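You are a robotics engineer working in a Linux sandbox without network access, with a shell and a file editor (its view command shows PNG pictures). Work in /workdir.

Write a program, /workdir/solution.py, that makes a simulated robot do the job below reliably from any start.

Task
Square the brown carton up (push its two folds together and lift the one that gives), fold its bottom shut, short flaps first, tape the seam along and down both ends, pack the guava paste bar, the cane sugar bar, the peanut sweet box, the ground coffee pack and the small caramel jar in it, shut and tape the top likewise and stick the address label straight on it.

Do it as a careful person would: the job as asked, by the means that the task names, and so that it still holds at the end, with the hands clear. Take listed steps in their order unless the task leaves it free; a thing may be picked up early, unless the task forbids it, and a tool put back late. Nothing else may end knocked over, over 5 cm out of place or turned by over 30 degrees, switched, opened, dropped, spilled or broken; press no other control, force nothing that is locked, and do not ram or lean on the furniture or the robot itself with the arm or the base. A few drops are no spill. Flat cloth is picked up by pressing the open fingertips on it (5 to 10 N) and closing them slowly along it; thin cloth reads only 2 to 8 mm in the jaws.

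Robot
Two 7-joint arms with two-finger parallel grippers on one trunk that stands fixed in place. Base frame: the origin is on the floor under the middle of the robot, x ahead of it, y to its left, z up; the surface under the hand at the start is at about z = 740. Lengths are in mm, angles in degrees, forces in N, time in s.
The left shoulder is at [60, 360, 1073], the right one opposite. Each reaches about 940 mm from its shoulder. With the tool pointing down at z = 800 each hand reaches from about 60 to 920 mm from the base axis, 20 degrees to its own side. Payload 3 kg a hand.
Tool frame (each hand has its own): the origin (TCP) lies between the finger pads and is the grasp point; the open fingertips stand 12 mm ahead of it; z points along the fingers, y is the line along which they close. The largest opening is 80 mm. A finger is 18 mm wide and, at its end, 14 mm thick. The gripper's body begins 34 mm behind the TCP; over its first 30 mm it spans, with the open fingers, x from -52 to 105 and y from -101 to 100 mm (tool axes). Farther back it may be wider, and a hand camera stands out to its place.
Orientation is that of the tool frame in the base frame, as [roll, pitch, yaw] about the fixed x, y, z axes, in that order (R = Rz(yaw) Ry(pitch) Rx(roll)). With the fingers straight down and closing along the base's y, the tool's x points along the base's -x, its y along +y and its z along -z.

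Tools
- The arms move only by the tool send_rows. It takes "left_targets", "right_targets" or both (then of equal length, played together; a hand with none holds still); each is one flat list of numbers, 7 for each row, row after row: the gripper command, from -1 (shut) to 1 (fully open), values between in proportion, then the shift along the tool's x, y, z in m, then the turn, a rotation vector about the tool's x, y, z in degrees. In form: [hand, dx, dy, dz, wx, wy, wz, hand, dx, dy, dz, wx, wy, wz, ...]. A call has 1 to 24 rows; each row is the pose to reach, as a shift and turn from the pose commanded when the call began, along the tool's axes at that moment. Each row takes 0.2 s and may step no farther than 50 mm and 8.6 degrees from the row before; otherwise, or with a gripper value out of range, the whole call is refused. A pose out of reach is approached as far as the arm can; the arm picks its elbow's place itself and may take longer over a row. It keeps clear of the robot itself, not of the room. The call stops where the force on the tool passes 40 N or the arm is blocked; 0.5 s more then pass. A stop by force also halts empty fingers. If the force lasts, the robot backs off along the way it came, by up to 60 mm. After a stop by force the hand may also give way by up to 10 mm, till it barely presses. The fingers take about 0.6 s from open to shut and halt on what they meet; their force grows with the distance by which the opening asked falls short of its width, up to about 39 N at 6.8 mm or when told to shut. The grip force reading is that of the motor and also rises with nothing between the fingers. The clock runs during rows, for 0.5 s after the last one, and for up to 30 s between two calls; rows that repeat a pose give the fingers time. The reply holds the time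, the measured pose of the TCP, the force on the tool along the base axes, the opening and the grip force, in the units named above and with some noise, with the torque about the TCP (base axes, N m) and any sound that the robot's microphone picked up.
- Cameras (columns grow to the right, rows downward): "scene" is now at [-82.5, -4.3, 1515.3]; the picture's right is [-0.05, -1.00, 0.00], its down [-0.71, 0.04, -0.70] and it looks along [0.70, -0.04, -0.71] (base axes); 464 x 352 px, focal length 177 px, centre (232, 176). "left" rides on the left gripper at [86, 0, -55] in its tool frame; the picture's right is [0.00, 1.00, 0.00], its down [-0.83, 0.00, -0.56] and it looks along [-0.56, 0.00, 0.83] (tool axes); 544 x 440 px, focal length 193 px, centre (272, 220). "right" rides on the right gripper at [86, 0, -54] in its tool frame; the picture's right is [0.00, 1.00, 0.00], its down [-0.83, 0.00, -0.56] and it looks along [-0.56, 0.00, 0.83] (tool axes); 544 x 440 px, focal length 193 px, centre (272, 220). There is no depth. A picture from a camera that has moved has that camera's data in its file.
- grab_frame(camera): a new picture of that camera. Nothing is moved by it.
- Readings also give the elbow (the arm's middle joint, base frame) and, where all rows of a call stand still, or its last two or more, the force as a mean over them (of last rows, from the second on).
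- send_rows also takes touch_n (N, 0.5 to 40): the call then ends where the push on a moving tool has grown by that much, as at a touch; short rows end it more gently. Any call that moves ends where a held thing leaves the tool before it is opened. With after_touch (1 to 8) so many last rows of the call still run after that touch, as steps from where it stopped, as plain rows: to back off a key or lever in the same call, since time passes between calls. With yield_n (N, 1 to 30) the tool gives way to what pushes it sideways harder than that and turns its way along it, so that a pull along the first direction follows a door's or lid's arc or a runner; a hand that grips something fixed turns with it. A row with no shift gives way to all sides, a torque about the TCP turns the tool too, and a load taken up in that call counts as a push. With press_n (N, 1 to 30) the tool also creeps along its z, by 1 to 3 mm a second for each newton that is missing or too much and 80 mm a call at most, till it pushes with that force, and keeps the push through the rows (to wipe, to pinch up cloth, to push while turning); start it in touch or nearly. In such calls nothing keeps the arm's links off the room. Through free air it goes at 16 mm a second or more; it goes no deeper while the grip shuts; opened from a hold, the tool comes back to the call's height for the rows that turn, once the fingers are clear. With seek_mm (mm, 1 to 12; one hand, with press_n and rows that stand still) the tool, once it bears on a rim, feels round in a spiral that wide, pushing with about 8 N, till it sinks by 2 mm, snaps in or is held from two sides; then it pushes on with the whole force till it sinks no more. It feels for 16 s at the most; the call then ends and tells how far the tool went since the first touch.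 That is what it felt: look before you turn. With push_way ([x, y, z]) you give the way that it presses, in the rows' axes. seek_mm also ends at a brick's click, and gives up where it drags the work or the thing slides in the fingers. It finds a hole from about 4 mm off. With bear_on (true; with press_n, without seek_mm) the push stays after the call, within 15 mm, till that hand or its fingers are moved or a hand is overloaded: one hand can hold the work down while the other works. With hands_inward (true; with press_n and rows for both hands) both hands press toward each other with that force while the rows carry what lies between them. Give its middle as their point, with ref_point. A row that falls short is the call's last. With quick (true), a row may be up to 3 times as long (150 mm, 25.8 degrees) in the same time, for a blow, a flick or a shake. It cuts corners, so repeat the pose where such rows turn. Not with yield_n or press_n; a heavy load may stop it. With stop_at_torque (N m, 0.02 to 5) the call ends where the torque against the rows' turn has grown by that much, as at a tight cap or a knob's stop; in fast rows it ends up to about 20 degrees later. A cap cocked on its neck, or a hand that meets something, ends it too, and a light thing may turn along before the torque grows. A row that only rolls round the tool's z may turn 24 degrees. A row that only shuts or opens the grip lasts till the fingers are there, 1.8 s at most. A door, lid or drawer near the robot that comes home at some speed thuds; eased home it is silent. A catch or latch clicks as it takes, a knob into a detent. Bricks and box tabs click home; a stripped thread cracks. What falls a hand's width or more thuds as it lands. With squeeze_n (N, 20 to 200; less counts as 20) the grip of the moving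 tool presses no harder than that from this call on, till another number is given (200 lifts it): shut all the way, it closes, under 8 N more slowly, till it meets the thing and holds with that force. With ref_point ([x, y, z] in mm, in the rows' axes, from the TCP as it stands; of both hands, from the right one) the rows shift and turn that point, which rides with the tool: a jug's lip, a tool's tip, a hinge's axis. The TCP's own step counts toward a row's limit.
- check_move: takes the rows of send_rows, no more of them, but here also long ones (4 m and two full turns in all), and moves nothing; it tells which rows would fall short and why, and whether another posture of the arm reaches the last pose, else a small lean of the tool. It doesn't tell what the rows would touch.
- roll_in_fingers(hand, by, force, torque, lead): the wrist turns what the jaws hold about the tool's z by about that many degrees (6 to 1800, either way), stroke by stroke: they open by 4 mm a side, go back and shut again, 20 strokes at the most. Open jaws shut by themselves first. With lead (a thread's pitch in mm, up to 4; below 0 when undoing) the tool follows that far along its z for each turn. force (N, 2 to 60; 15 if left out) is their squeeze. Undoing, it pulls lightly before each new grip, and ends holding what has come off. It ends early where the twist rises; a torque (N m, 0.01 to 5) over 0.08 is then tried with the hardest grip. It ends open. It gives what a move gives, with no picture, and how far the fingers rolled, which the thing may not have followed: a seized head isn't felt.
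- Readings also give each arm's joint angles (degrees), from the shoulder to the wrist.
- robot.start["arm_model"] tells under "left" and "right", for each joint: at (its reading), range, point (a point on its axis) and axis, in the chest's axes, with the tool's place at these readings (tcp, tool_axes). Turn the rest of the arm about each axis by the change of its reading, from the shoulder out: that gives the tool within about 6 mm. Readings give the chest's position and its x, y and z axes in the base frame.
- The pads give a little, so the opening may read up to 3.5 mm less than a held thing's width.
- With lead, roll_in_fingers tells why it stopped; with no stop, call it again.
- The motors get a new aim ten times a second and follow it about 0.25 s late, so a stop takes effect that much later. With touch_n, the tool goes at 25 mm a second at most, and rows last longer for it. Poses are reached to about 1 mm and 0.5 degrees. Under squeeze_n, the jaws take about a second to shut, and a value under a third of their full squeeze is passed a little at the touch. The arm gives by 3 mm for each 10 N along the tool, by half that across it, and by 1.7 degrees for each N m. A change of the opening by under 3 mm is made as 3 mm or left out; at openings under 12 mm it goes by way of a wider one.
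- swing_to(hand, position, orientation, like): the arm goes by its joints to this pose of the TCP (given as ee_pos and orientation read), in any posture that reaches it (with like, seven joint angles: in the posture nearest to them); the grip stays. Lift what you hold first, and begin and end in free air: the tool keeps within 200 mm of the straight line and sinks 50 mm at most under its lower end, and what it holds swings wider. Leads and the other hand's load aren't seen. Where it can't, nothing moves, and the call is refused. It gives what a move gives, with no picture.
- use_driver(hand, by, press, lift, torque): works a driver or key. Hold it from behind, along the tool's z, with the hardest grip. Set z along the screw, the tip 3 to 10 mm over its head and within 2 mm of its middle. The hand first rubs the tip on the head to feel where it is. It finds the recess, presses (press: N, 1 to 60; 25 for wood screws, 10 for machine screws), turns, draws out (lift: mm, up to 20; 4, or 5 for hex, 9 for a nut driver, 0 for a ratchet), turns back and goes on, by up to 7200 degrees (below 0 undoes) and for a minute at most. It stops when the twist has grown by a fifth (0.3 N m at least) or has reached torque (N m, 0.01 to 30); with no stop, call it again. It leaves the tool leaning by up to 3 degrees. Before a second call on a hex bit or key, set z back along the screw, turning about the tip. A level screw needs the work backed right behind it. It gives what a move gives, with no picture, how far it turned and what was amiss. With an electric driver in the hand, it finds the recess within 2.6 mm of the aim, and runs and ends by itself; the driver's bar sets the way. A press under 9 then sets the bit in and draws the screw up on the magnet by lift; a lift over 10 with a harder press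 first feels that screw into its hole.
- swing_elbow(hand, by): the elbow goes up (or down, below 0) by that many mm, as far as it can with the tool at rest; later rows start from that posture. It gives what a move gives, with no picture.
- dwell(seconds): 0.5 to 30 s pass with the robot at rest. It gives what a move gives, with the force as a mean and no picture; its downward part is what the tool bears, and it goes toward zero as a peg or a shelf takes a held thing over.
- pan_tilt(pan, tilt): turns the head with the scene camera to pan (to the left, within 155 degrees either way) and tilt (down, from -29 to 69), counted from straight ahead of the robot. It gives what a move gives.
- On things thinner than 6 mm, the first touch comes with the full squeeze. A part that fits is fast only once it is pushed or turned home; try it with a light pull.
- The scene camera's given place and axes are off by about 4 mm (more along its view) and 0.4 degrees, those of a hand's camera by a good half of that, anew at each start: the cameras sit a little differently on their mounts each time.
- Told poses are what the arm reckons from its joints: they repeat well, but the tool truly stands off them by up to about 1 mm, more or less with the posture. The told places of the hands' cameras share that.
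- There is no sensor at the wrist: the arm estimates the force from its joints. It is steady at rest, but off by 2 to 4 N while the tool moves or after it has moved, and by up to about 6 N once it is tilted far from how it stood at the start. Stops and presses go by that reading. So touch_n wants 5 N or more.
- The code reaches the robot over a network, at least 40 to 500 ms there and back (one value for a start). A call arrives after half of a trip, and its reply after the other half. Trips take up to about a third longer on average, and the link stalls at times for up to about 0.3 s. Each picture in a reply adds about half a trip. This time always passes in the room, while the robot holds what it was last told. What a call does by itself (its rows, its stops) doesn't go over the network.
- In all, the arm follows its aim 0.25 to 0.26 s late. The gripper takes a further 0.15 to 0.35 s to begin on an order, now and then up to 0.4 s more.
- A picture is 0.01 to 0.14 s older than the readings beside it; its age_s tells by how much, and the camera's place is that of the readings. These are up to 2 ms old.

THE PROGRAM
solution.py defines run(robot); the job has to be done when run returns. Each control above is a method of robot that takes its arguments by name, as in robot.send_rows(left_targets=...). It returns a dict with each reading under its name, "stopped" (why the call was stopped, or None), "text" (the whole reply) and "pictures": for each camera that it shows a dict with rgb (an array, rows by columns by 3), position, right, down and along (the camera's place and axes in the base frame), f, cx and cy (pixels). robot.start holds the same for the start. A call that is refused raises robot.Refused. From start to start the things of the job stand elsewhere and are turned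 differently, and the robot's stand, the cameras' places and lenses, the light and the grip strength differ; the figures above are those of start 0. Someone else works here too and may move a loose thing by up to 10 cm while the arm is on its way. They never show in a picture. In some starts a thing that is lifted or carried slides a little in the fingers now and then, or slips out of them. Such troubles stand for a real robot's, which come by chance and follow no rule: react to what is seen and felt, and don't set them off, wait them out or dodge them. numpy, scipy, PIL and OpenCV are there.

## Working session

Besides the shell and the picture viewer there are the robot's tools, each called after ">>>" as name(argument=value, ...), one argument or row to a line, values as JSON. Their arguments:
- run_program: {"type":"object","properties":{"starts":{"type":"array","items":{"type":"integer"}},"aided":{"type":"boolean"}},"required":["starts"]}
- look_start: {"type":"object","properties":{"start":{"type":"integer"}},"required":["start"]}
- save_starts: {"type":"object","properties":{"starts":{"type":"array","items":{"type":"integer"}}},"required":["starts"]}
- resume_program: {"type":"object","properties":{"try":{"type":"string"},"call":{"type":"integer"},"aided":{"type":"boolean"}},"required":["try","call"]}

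Start 0 reads:
t: 0.0
left_ee_pos: [432.9, 300.3, 1034.2]
left_orientation: [-180.0, 0.1, 180.0]
left_force: [0.0, 0.0, 0.0]
left_wrist_torque: [0.0, 0.0, 0.0]
left_width: 80.0
left_finger_force: 0.1
left_joint angles: [4.6, -27.7, 4.4, 152.3, 2.5, 55.3, 7.0]
left_elbow: [-14.9, 360.0, 1391.1]
right_ee_pos: [534.8, -82.5, 996.7]
right_orientation: [180.0, 0.0, 180.0]
right_force: [0.0, 0.0, 0.0]
right_wrist_torque: [0.0, 0.0, 0.0]
right_width: 80.0
right_finger_force: 0.0
right_joint angles: [25.3, 5.3, 5.1, 123.6, -0.6, 51.2, 30.8]
right_elbow: [157.0, -306.1, 1379.9]
chest position: [0.0, -0.0, 1072.9]
chest axes: [[1.0, 0.0, 0.0], [0.0, 1.0, 0.0], [0.0, 0.0, 1.0]]
head pan, tilt: [-3.1, 45.6]
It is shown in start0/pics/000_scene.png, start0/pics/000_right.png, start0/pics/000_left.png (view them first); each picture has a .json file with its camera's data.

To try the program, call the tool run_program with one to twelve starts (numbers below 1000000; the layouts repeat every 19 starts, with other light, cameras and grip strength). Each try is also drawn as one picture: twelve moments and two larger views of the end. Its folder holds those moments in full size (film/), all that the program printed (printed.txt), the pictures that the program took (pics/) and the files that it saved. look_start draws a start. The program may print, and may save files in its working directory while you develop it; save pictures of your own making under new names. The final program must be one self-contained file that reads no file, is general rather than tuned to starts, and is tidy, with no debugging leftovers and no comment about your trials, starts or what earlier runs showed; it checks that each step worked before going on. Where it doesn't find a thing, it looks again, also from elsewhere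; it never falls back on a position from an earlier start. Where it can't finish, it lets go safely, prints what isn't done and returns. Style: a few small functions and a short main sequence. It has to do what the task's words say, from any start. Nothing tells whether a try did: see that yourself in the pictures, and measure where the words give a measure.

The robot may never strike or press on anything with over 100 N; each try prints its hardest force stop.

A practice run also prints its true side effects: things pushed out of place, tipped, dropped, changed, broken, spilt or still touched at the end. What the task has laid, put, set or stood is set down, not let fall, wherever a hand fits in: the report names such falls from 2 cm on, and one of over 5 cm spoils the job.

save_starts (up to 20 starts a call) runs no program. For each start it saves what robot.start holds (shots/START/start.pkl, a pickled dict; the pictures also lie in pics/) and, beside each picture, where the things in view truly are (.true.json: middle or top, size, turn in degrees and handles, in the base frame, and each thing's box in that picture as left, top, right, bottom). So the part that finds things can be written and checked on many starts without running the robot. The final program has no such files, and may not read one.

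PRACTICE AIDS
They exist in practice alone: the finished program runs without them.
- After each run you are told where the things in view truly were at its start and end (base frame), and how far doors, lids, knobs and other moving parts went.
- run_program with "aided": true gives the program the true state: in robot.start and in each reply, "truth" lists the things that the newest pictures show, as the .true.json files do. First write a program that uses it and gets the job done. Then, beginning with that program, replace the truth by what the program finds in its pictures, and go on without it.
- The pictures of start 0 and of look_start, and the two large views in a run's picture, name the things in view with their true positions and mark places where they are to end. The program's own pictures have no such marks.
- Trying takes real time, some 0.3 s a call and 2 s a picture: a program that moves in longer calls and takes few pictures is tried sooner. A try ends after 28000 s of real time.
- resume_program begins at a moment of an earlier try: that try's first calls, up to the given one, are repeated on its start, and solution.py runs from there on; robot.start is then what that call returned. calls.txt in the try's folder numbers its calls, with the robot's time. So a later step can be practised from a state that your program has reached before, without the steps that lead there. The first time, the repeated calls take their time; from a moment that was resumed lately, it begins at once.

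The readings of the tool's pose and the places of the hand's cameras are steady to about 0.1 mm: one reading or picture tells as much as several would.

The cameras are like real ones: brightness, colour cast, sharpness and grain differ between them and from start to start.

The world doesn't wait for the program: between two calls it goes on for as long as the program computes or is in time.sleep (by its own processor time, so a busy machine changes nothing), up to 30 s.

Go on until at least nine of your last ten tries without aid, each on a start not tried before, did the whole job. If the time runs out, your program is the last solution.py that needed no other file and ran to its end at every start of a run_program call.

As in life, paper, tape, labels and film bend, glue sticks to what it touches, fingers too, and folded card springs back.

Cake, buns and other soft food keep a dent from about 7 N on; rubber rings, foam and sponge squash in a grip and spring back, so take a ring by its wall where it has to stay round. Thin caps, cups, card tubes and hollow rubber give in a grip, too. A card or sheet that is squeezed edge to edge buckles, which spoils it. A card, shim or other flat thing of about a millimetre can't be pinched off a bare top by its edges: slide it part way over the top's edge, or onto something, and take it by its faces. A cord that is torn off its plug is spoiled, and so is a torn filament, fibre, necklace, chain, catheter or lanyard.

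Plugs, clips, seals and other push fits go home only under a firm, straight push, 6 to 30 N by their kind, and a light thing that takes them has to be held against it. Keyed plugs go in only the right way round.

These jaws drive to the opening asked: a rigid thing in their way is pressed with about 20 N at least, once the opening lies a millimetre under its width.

```bash
cd /workdir; ls -laR . | head -50; nproc; free -g; python3 -V; cat start0/pics/*.json
```

```text
.:
total 16
drwxr-xr-x  4 agent agent 4096 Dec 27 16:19 .
drwxr-xr-x 22 root  root  4096 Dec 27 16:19 ..
drwxr-xr-x  2 agent agent 4096 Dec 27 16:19 pics
drwxr-xr-x  3 agent agent 4096 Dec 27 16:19 start0

./pics:
total 8
drwxr-xr-x 2 agent agent 4096 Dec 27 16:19 .
drwxr-xr-x 4 agent agent 4096 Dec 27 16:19 ..

./start0:
total 12
drwxr-xr-x 3 agent agent 4096 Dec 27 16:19 .
drwxr-xr-x 4 agent agent 4096 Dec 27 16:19 ..
drwxr-xr-x 2 agent agent 4096 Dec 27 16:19 pics

./start0/pics:
total 860
drwxr-xr-x 2 agent agent   4096 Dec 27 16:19 .
drwxr-xr-x 3 agent agent   4096 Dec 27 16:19 ..
-rw-r--r-- 1 agent agent    195 Jan  1  1970 000_left.json
-rw-r--r-- 1 agent agent 317456 Jan  1  1970 000_left.png
-rw-r--r-- 1 agent agent    191 Jan  1  1970 000_right.json
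-rw-r--r-- 1 agent agent 294751 Jan  1  1970 000_right.png
-rw-r--r-- 1 agent agent    195 Jan  1  1970 000_scene.json
-rw-r--r-- 1 agent agent 244999 Jan  1  1970 000_scene.png
2
               total        used        free      shared  buff/cache   available
Mem:               3           0           3           0           0           3
Swap:              0           0           0
Python 3.13.15
{"position": [346.4, 300.8, 1088.1], "right": [0.0006, 1.0, -0.0004], "down": [0.8264, -0.0003, 0.5631], "along": [0.5631, -0.0007, -0.8264], "f": 193.2, "cx": 272.0, "cy": 220.0, "age_s": 0.109}{"position": [448.5, -82.8, 1051.1], "right": [-0.0002, 1.0, -0.0001], "down": [0.8278, 0.0002, 0.5611], "along": [0.5611, 0.0, -0.8278], "f": 193.2, "cx": 272.0, "cy": 220.0, "age_s": 0.122}{"position": [-82.5, -4.3, 1515.3], "right": [-0.0533, -0.9986, 0.0], "down": [-0.7135, 0.0381, -0.6997], "along": [0.6987, -0.0373, -0.7145], "f": 177.1, "cx": 232.0, "cy": 176.0, "age_s": 0.11}
```

View /workdir/start0/pics/000_scene.png

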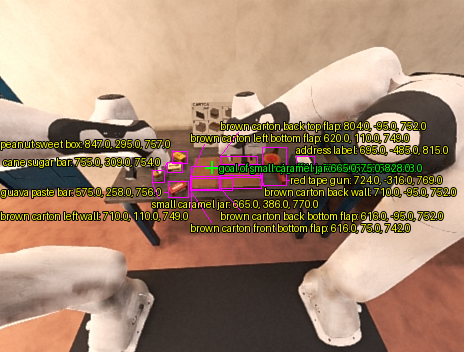

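View /workdir/start0/pics/000_right.png

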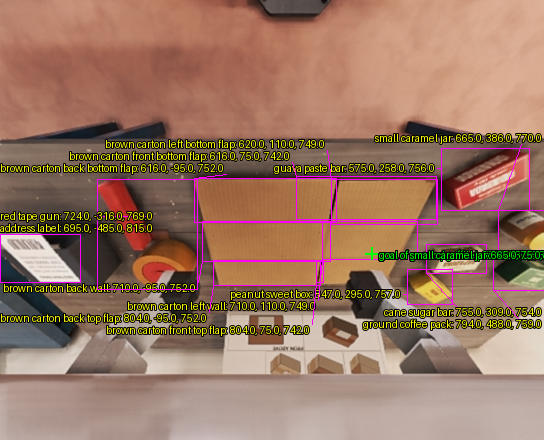

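View /workdir/start0/pics/000_left.png

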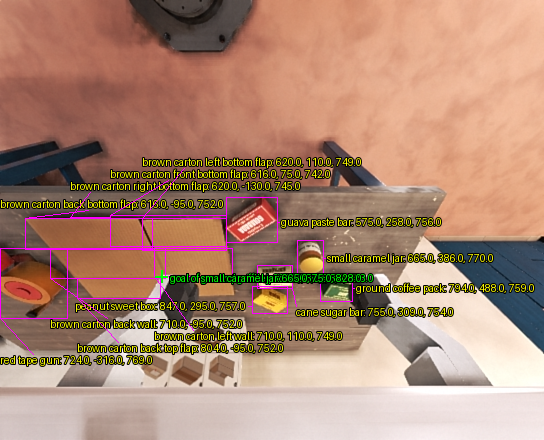

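>>> save_starts(
  starts=[0,1,2,3,4,5,6,7,8,9,10,11,12,13,14,15,16,17,18],
)

```text
shots/0: start.pkl, pics/000_scene.true.json, pics/000_right.true.json, pics/000_left.true.json
shots/1: start.pkl, pics/000_scene.true.json, pics/000_right.true.json, pics/000_left.true.json
shots/2: start.pkl, pics/000_scene.true.json, pics/000_right.true.json, pics/000_left.true.json
shots/3: start.pkl, pics/000_scene.true.json, pics/000_right.true.json, pics/000_left.true.json
shots/4: start.pkl, pics/000_scene.true.json, pics/000_right.true.json, pics/000_left.true.json
shots/5: start.pkl, pics/000_scene.true.json, pics/000_right.true.json, pics/000_left.true.json
shots/6: start.pkl, pics/000_scene.true.json, pics/000_right.true.json, pics/000_left.true.json
shots/7: start.pkl, pics/000_scene.true.json, pics/000_right.true.json, pics/000_left.true.json
shots/8: start.pkl, pics/000_scene.true.json, pics/000_right.true.json, pics/000_left.true.json
shots/9: start.pkl, pics/000_scene.true.json, pics/000_right.true.json, pics/000_left.true.json
shots/10: start.pkl, pics/000_scene.true.json, pics/000_right.true.json, pics/000_left.true.json
shots/11: start.pkl, pics/000_scene.true.json, pics/000_right.true.json, pics/000_left.true.json
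shots/12: start.pkl, pics/000_scene.true.json, pics/000_right.true.json, pics/000_left.true.json
shots/13: start.pkl, pics/000_scene.true.json, pics/000_right.true.json, pics/000_left.true.json
shots/14: start.pkl, pics/000_scene.true.json, pics/000_right.true.json, pics/000_left.true.json
shots/15: start.pkl, pics/000_scene.true.json, pics/000_right.true.json, pics/000_left.true.json
shots/16: start.pkl, pics/000_scene.true.json, pics/000_right.true.json, pics/000_left.true.json
shots/17: start.pkl, pics/000_scene.true.json, pics/000_right.true.json, pics/000_left.true.json
shots/18: start.pkl, pics/000_scene.true.json, pics/000_right.true.json, pics/000_left.true.json
```

>>> look_start(
  start=1,
)

```text
t: 0.0
left_ee_pos: [511.4, 374.7, 1026.6]
left_orientation: [-180.0, -0.1, -180.0]
left_force: [0.0, 0.0, 0.0]
left_wrist_torque: [0.0, 0.0, 0.0]
left_width: 79.9
left_finger_force: 0.0
left_joint angles: [-2.3, -13.3, 0.5, 140.4, 0.1, 53.0, -2.0]
left_elbow: [68.1, 360.2, 1400.1]
right_ee_pos: [522.2, -153.5, 1019.2]
right_orientation: [-180.0, 0.0, -180.0]
right_force: [0.0, 0.0, 0.0]
right_wrist_torque: [0.0, 0.0, 0.0]
right_width: 79.9
right_finger_force: 0.1
right_joint angles: [19.4, -3.5, 4.6, 130.9, 0.4, 52.7, 23.8]
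right_elbow: [117.1, -332.8, 1393.1]
chest position: [-0.2, -0.1, 1073.0]
chest axes: [[1.0, 0.0, 0.0], [0.0, 1.0, 0.0], [0.0, 0.0, 1.0]]
head pan, tilt: [4.6, 42.3]
pictures: runs/002_start1/pics/000_scene.png, runs/002_start1/pics/000_right.png, runs/002_start1/pics/000_left.png
```

```bash
cd /workdir; ls -R shots/0 runs; cat shots/0/pics/000_scene.true.json; python3 -c "
import pickle
d=pickle.load(open('shots/0/start.pkl','rb'))
for k,v in d.items():
    if k=='pictures':
        for c,p in v.items(): print(c,{a:(b if a!='rgb' else b.shape) for a,b in p.items()})
    else: print(k,repr(v))
"
```

```text
runs:
002_start1

runs/002_start1:
pics

runs/002_start1/pics:
000_left.json
000_left.png
000_right.json
000_right.png
000_scene.json
000_scene.png

shots/0:
pics
start.pkl

shots/0/pics:
000_left.json
000_left.png
000_left.true.json
000_right.json
000_right.png
000_right.true.json
000_scene.json
000_scene.png
000_scene.true.json
{"time_s": 0.0, "things": [{"name": "guava paste bar", "centre": [575.0, 258.0, 756.0], "size": [95.0, 48.0, 32.0], "yaw": -54.0, "tilt": 0, "foot_top_z": [740.0, 772.0], "box": [168, 181, 188, 197]}, {"name": "brown carton inside", "top": [665.0, 75.0, 828.0], "size": [228.0, 158.0], "yaw": -90.0}, {"name": "cane sugar bar", "centre": [755.0, 309.0, 754.0], "size": [85.0, 50.0, 28.0], "yaw": -83.0, "tilt": 0, "foot_top_z": [740.0, 768.0], "box": [167, 162, 182, 172]}, {"name": "peanut sweet box", "centre": [847.0, 295.0, 757.0], "size": [90.0, 45.0, 34.0], "yaw": 52.0, "tilt": 0, "foot_top_z": [740.0, 774.0], "box": [172, 151, 187, 163]}, {"name": "ground coffee pack", "centre": [794.0, 488.0, 759.0], "size": [95.0, 52.0, 38.0], "yaw": 75.0, "tilt": 0, "foot_top_z": [740.0, 778.0]}, {"name": "small caramel jar", "centre": [665.0, 386.0, 770.0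], "size": [52.0, 52.0, 60.0], "yaw": -84.0, "tilt": 0, "foot_top_z": [740.0, 800.0], "box": [152, 170, 164, 182]}, {"name": "address label", "centre": [695.0, -485.0, 815.0], "size": [76.0, 114.0, 0.0], "yaw": -90.0, "tilt": 0, "foot_top_z": [814.0, 816.0], "box": [296, 156, 314, 169]}, {"name": "brown carton back bottom flap", "centre": [616.0, -95.0, 752.0], "handles": [[581.0, -134.0, 752.0]], "moves": "turns", "axis": [0.0, -1.0, 0.0], "pivot": [659.0, -95.0, 752.0], "now": 0.0, "shut_open": [90.0, 0.0], "box": [220, 175, 261, 188]}, {"name": "brown carton right bottom flap", "centre": [620.0, -130.0, 745.0], "handles": [[585.0, -103.0, 744.0]], "moves": "turns", "axis": [0.0, 1.0, -0.03], "pivot": [663.0, -130.0, 745.0], "now": -0.0, "shut_open": [90.0, 0.0]}, {"name": "brown carton back wall", "centre": [710.0, -95.0, 752.0], "moves": "turns", "axis": [-1.0, 0.0, 0.0], "pivot": [710.0, -215.0, 750.0], "now": 178.0, "shut_open": [90.0, 0.0], "box": [220, 164, 260, 177]}, {"name": "brown carton front bottom flap", "centre": [616.0, 75.0, 742.0], "handles": [[581.0, 114.0, 742.0]], "moves": "turns", "axis": [0.0, 1.0, 0.0], "pivot": [659.0, 75.0, 742.0], "now": 0.0, "shut_open": [90.0, 0.0], "box": [190, 178, 232, 190]}, {"name": "brown carton left bottom flap", "centre": [620.0, 110.0, 749.0], "handles": [[585.0, 83.0, 750.0]], "moves": "turns", "axis": [0.0, -1.0, 0.03], "pivot": [663.0, 110.0, 749.0], "now": 0.0, "shut_open": [90.0, 0.0], "box": [190, 176, 219, 189]}, {"name": "brown carton left wall", "centre": [710.0, 110.0, 749.0], "moves": "turns", "axis": [-1.0, 0.0, 0.0], "pivot": [710.0, 25.0, 750.0], "now": 2.0, "shut_open": [90.0, 0.0], "box": [191, 166, 220, 178]}, {"name": "brown carton back top flap", "centre": [804.0, -95.0, 752.0], "handles": [[839.0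, -95.0, 752.0]], "moves": "turns", "axis": [0.0, 1.0, 0.0], "pivot": [761.0, -95.0, 752.0], "now": 0.0, "shut_open": [90.0, 0.0], "box": [220, 156, 257, 165]}, {"name": "red tape gun", "centre": [724.0, -316.0, 769.0], "size": [307.0, 125.0, 58.0], "yaw": 2.0, "tilt": 0, "foot_top_z": [740.0, 798.0], "handles": [[631.0, -337.0, 769.0]], "box": [262, 147, 286, 185]}, {"name": "brown carton front top flap", "centre": [804.0, 75.0, 742.0], "handles": [[839.0, 75.0, 742.0]], "moves": "turns", "axis": [0.0, -1.0, 0.0], "pivot": [761.0, 75.0, 742.0], "now": 0.0, "shut_open": [90.0, 0.0]}]}stopped None
text 't: 0.0\nleft_ee_pos: [432.9, 300.3, 1034.2]\nleft_orientation: [-180.0, 0.1, 180.0]\nleft_force: [0.0, 0.0, 0.0]\nleft_wrist_torque: [0.0, 0.0, 0.0]\nleft_width: 80.0\nleft_finger_force: 0.1\nleft_joint angles: [4.6, -27.7, 4.4, 152.3, 2.5, 55.3, 7.0]\nleft_elbow: [-14.9, 360.0, 1391.1]\nright_ee_pos: [534.8, -82.5, 996.7]\nright_orientation: [180.0, 0.0, 180.0]\nright_force: [0.0, 0.0, 0.0]\nright_wrist_torque: [0.0, 0.0, 0.0]\nright_width: 80.0\nright_finger_force: 0.0\nright_joint angles: [25.3, 5.3, 5.1, 123.6, -0.6, 51.2, 30.8]\nright_elbow: [157.0, -306.1, 1379.9]\nchest position: [0.0, -0.0, 1072.9]\nchest axes: [[1.0, 0.0, 0.0], [0.0, 1.0, 0.0], [0.0, 0.0, 1.0]]\nhead pan, tilt: [-3.1, 45.6]'
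t 0.0
left_ee_pos [432.9, 300.3, 1034.2]
left_orientation [-180.0, 0.1, 180.0]
left_force [0.0, 0.0, 0.0]
left_wrist_torque [0.0, 0.0, 0.0]
left_width 80.0
left_finger_force 0.1
left_joint angles [4.6, -27.7, 4.4, 152.3, 2.5, 55.3, 7.0]
left_elbow [-14.9, 360.0, 1391.1]
right_ee_pos [534.8, -82.5, 996.7]
right_orientation [180.0, 0.0, 180.0]
right_force [0.0, 0.0, 0.0]
right_wrist_torque [0.0, 0.0, 0.0]
right_width 80.0
right_finger_force 0.0
right_joint angles [25.3, 5.3, 5.1, 123.6, -0.6, 51.2, 30.8]
right_elbow [157.0, -306.1, 1379.9]
chest position [0.0, -0.0, 1072.9]
chest axes [[1.0, 0.0, 0.0], [0.0, 1.0, 0.0], [0.0, 0.0, 1.0]]
head pan, tilt [-3.1, 45.6]
scene {'position': array([ -82.5,   -4.3, 1515.3]), 'right': array([-0.0533, -0.9986,  0.    ]), 'down': array([-0.7135,  0.0381, -0.6997]), 'along': array([ 0.6987, -0.0373, -0.7145]), 'f': 177.1, 'cx': 232.0, 'cy': 176.0, 'age_s': 0.11, 'rgb': (352, 464, 3)}
right {'position': array([ 448.5,  -82.8, 1051.1]), 'right': array([-2.e-04,  1.e+00, -1.e-04]), 'down': array([8.278e-01, 2.000e-04, 5.611e-01]), 'along': array([ 0.5611,  0.    , -0.8278]), 'f': 193.2, 'cx': 272.0, 'cy': 220.0, 'age_s': 0.122, 'rgb': (440, 544, 3)}
left {'position': array([ 346.4,  300.8, 1088.1]), 'right': array([ 6.e-04,  1.e+00, -4.e-04]), 'down': array([ 8.264e-01, -3.000e-04,  5.631e-01]), 'along': array([ 5.631e-01, -7.000e-04, -8.264e-01]), 'f': 193.2, 'cx': 272.0, 'cy': 220.0, 'age_s': 0.109, 'rgb': (440, 544, 3)}
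arm_model {'left': {'at': [4.58, -27.75, 4.41, 152.28, 2.49, 55.28, 7.03], 'range': [[-164.0, 164.0], [-99.0, 99.0], [-164.0, 164.0], [6.0, 174.0], [-164.0, 164.0], [-33.0, 179.0], [-209.0, 119.0]], 'point': [[60.0, 360.0, 0.0], [60.0, 360.0, 0.0], [-86.7, 371.8, 279.7], [-14.6, 359.6, 318.0], [345.1, 311.4, 167.9], [345.1, 311.4, 167.9], [432.7, 300.5, 61.1]], 'axis': [[0.0, 0.0, -1.0], [0.0799, 0.9968, 0.0], [0.4641, -0.0372, -0.885], [0.1474, 0.9884, 0.0358], [-0.8171, 0.1013, 0.5675], [0.123, 0.9924, 0.0], [-0.0024, 0.0003, 1.0]], 'slides': [False, False, False, False, False, False, False], 'tcp': [433.0, 300.5, -38.9], 'tool_axes': [[-1.0, 0.0006, -0.0024], [0.0006, 1.0, -0.0003], [0.0024, -0.0003, -1.0]]}, 'right': {'at': [25.29, 5.26, 5.11, 123.61, -0.61, 51.16, 30.76], 'range': [[-164.0, 164.0], [-99.0, 99.0], [-164.0, 164.0], [6.0, 174.0], [-164.0, 164.0], [-33.0, 179.0], [-209.0, 119.0]], 'point': [[60.0, -360.0, 0.0], [60.0, -360.0, 0.0], [86.2, -347.6, 314.7], [157.0, -306.0, 307.1], [459.0, -127.4, 130.6], [459.0, -127.4, 130.6], [534.6, -82.4, 23.6]], 'axis': [[0.0, 0.0, 1.0], [-0.4272, 0.9042, 0.0], [0.0828, 0.0391, 0.9958], [-0.5057, 0.8627, 0.0082], [0.6693, 0.3983, -0.6272], [-0.5115, 0.8593, -0.0001], [0.0001, -0.0001, -1.0]], 'slides': [False, False, False, False, False, False, False], 'tcp': [534.6, -82.4, -76.4], 'tool_axes': [[-1.0, -0.0001, -0.0001], [-0.0001, 1.0, -0.0001], [0.0001, -0.0001, -1.0]]}}
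```

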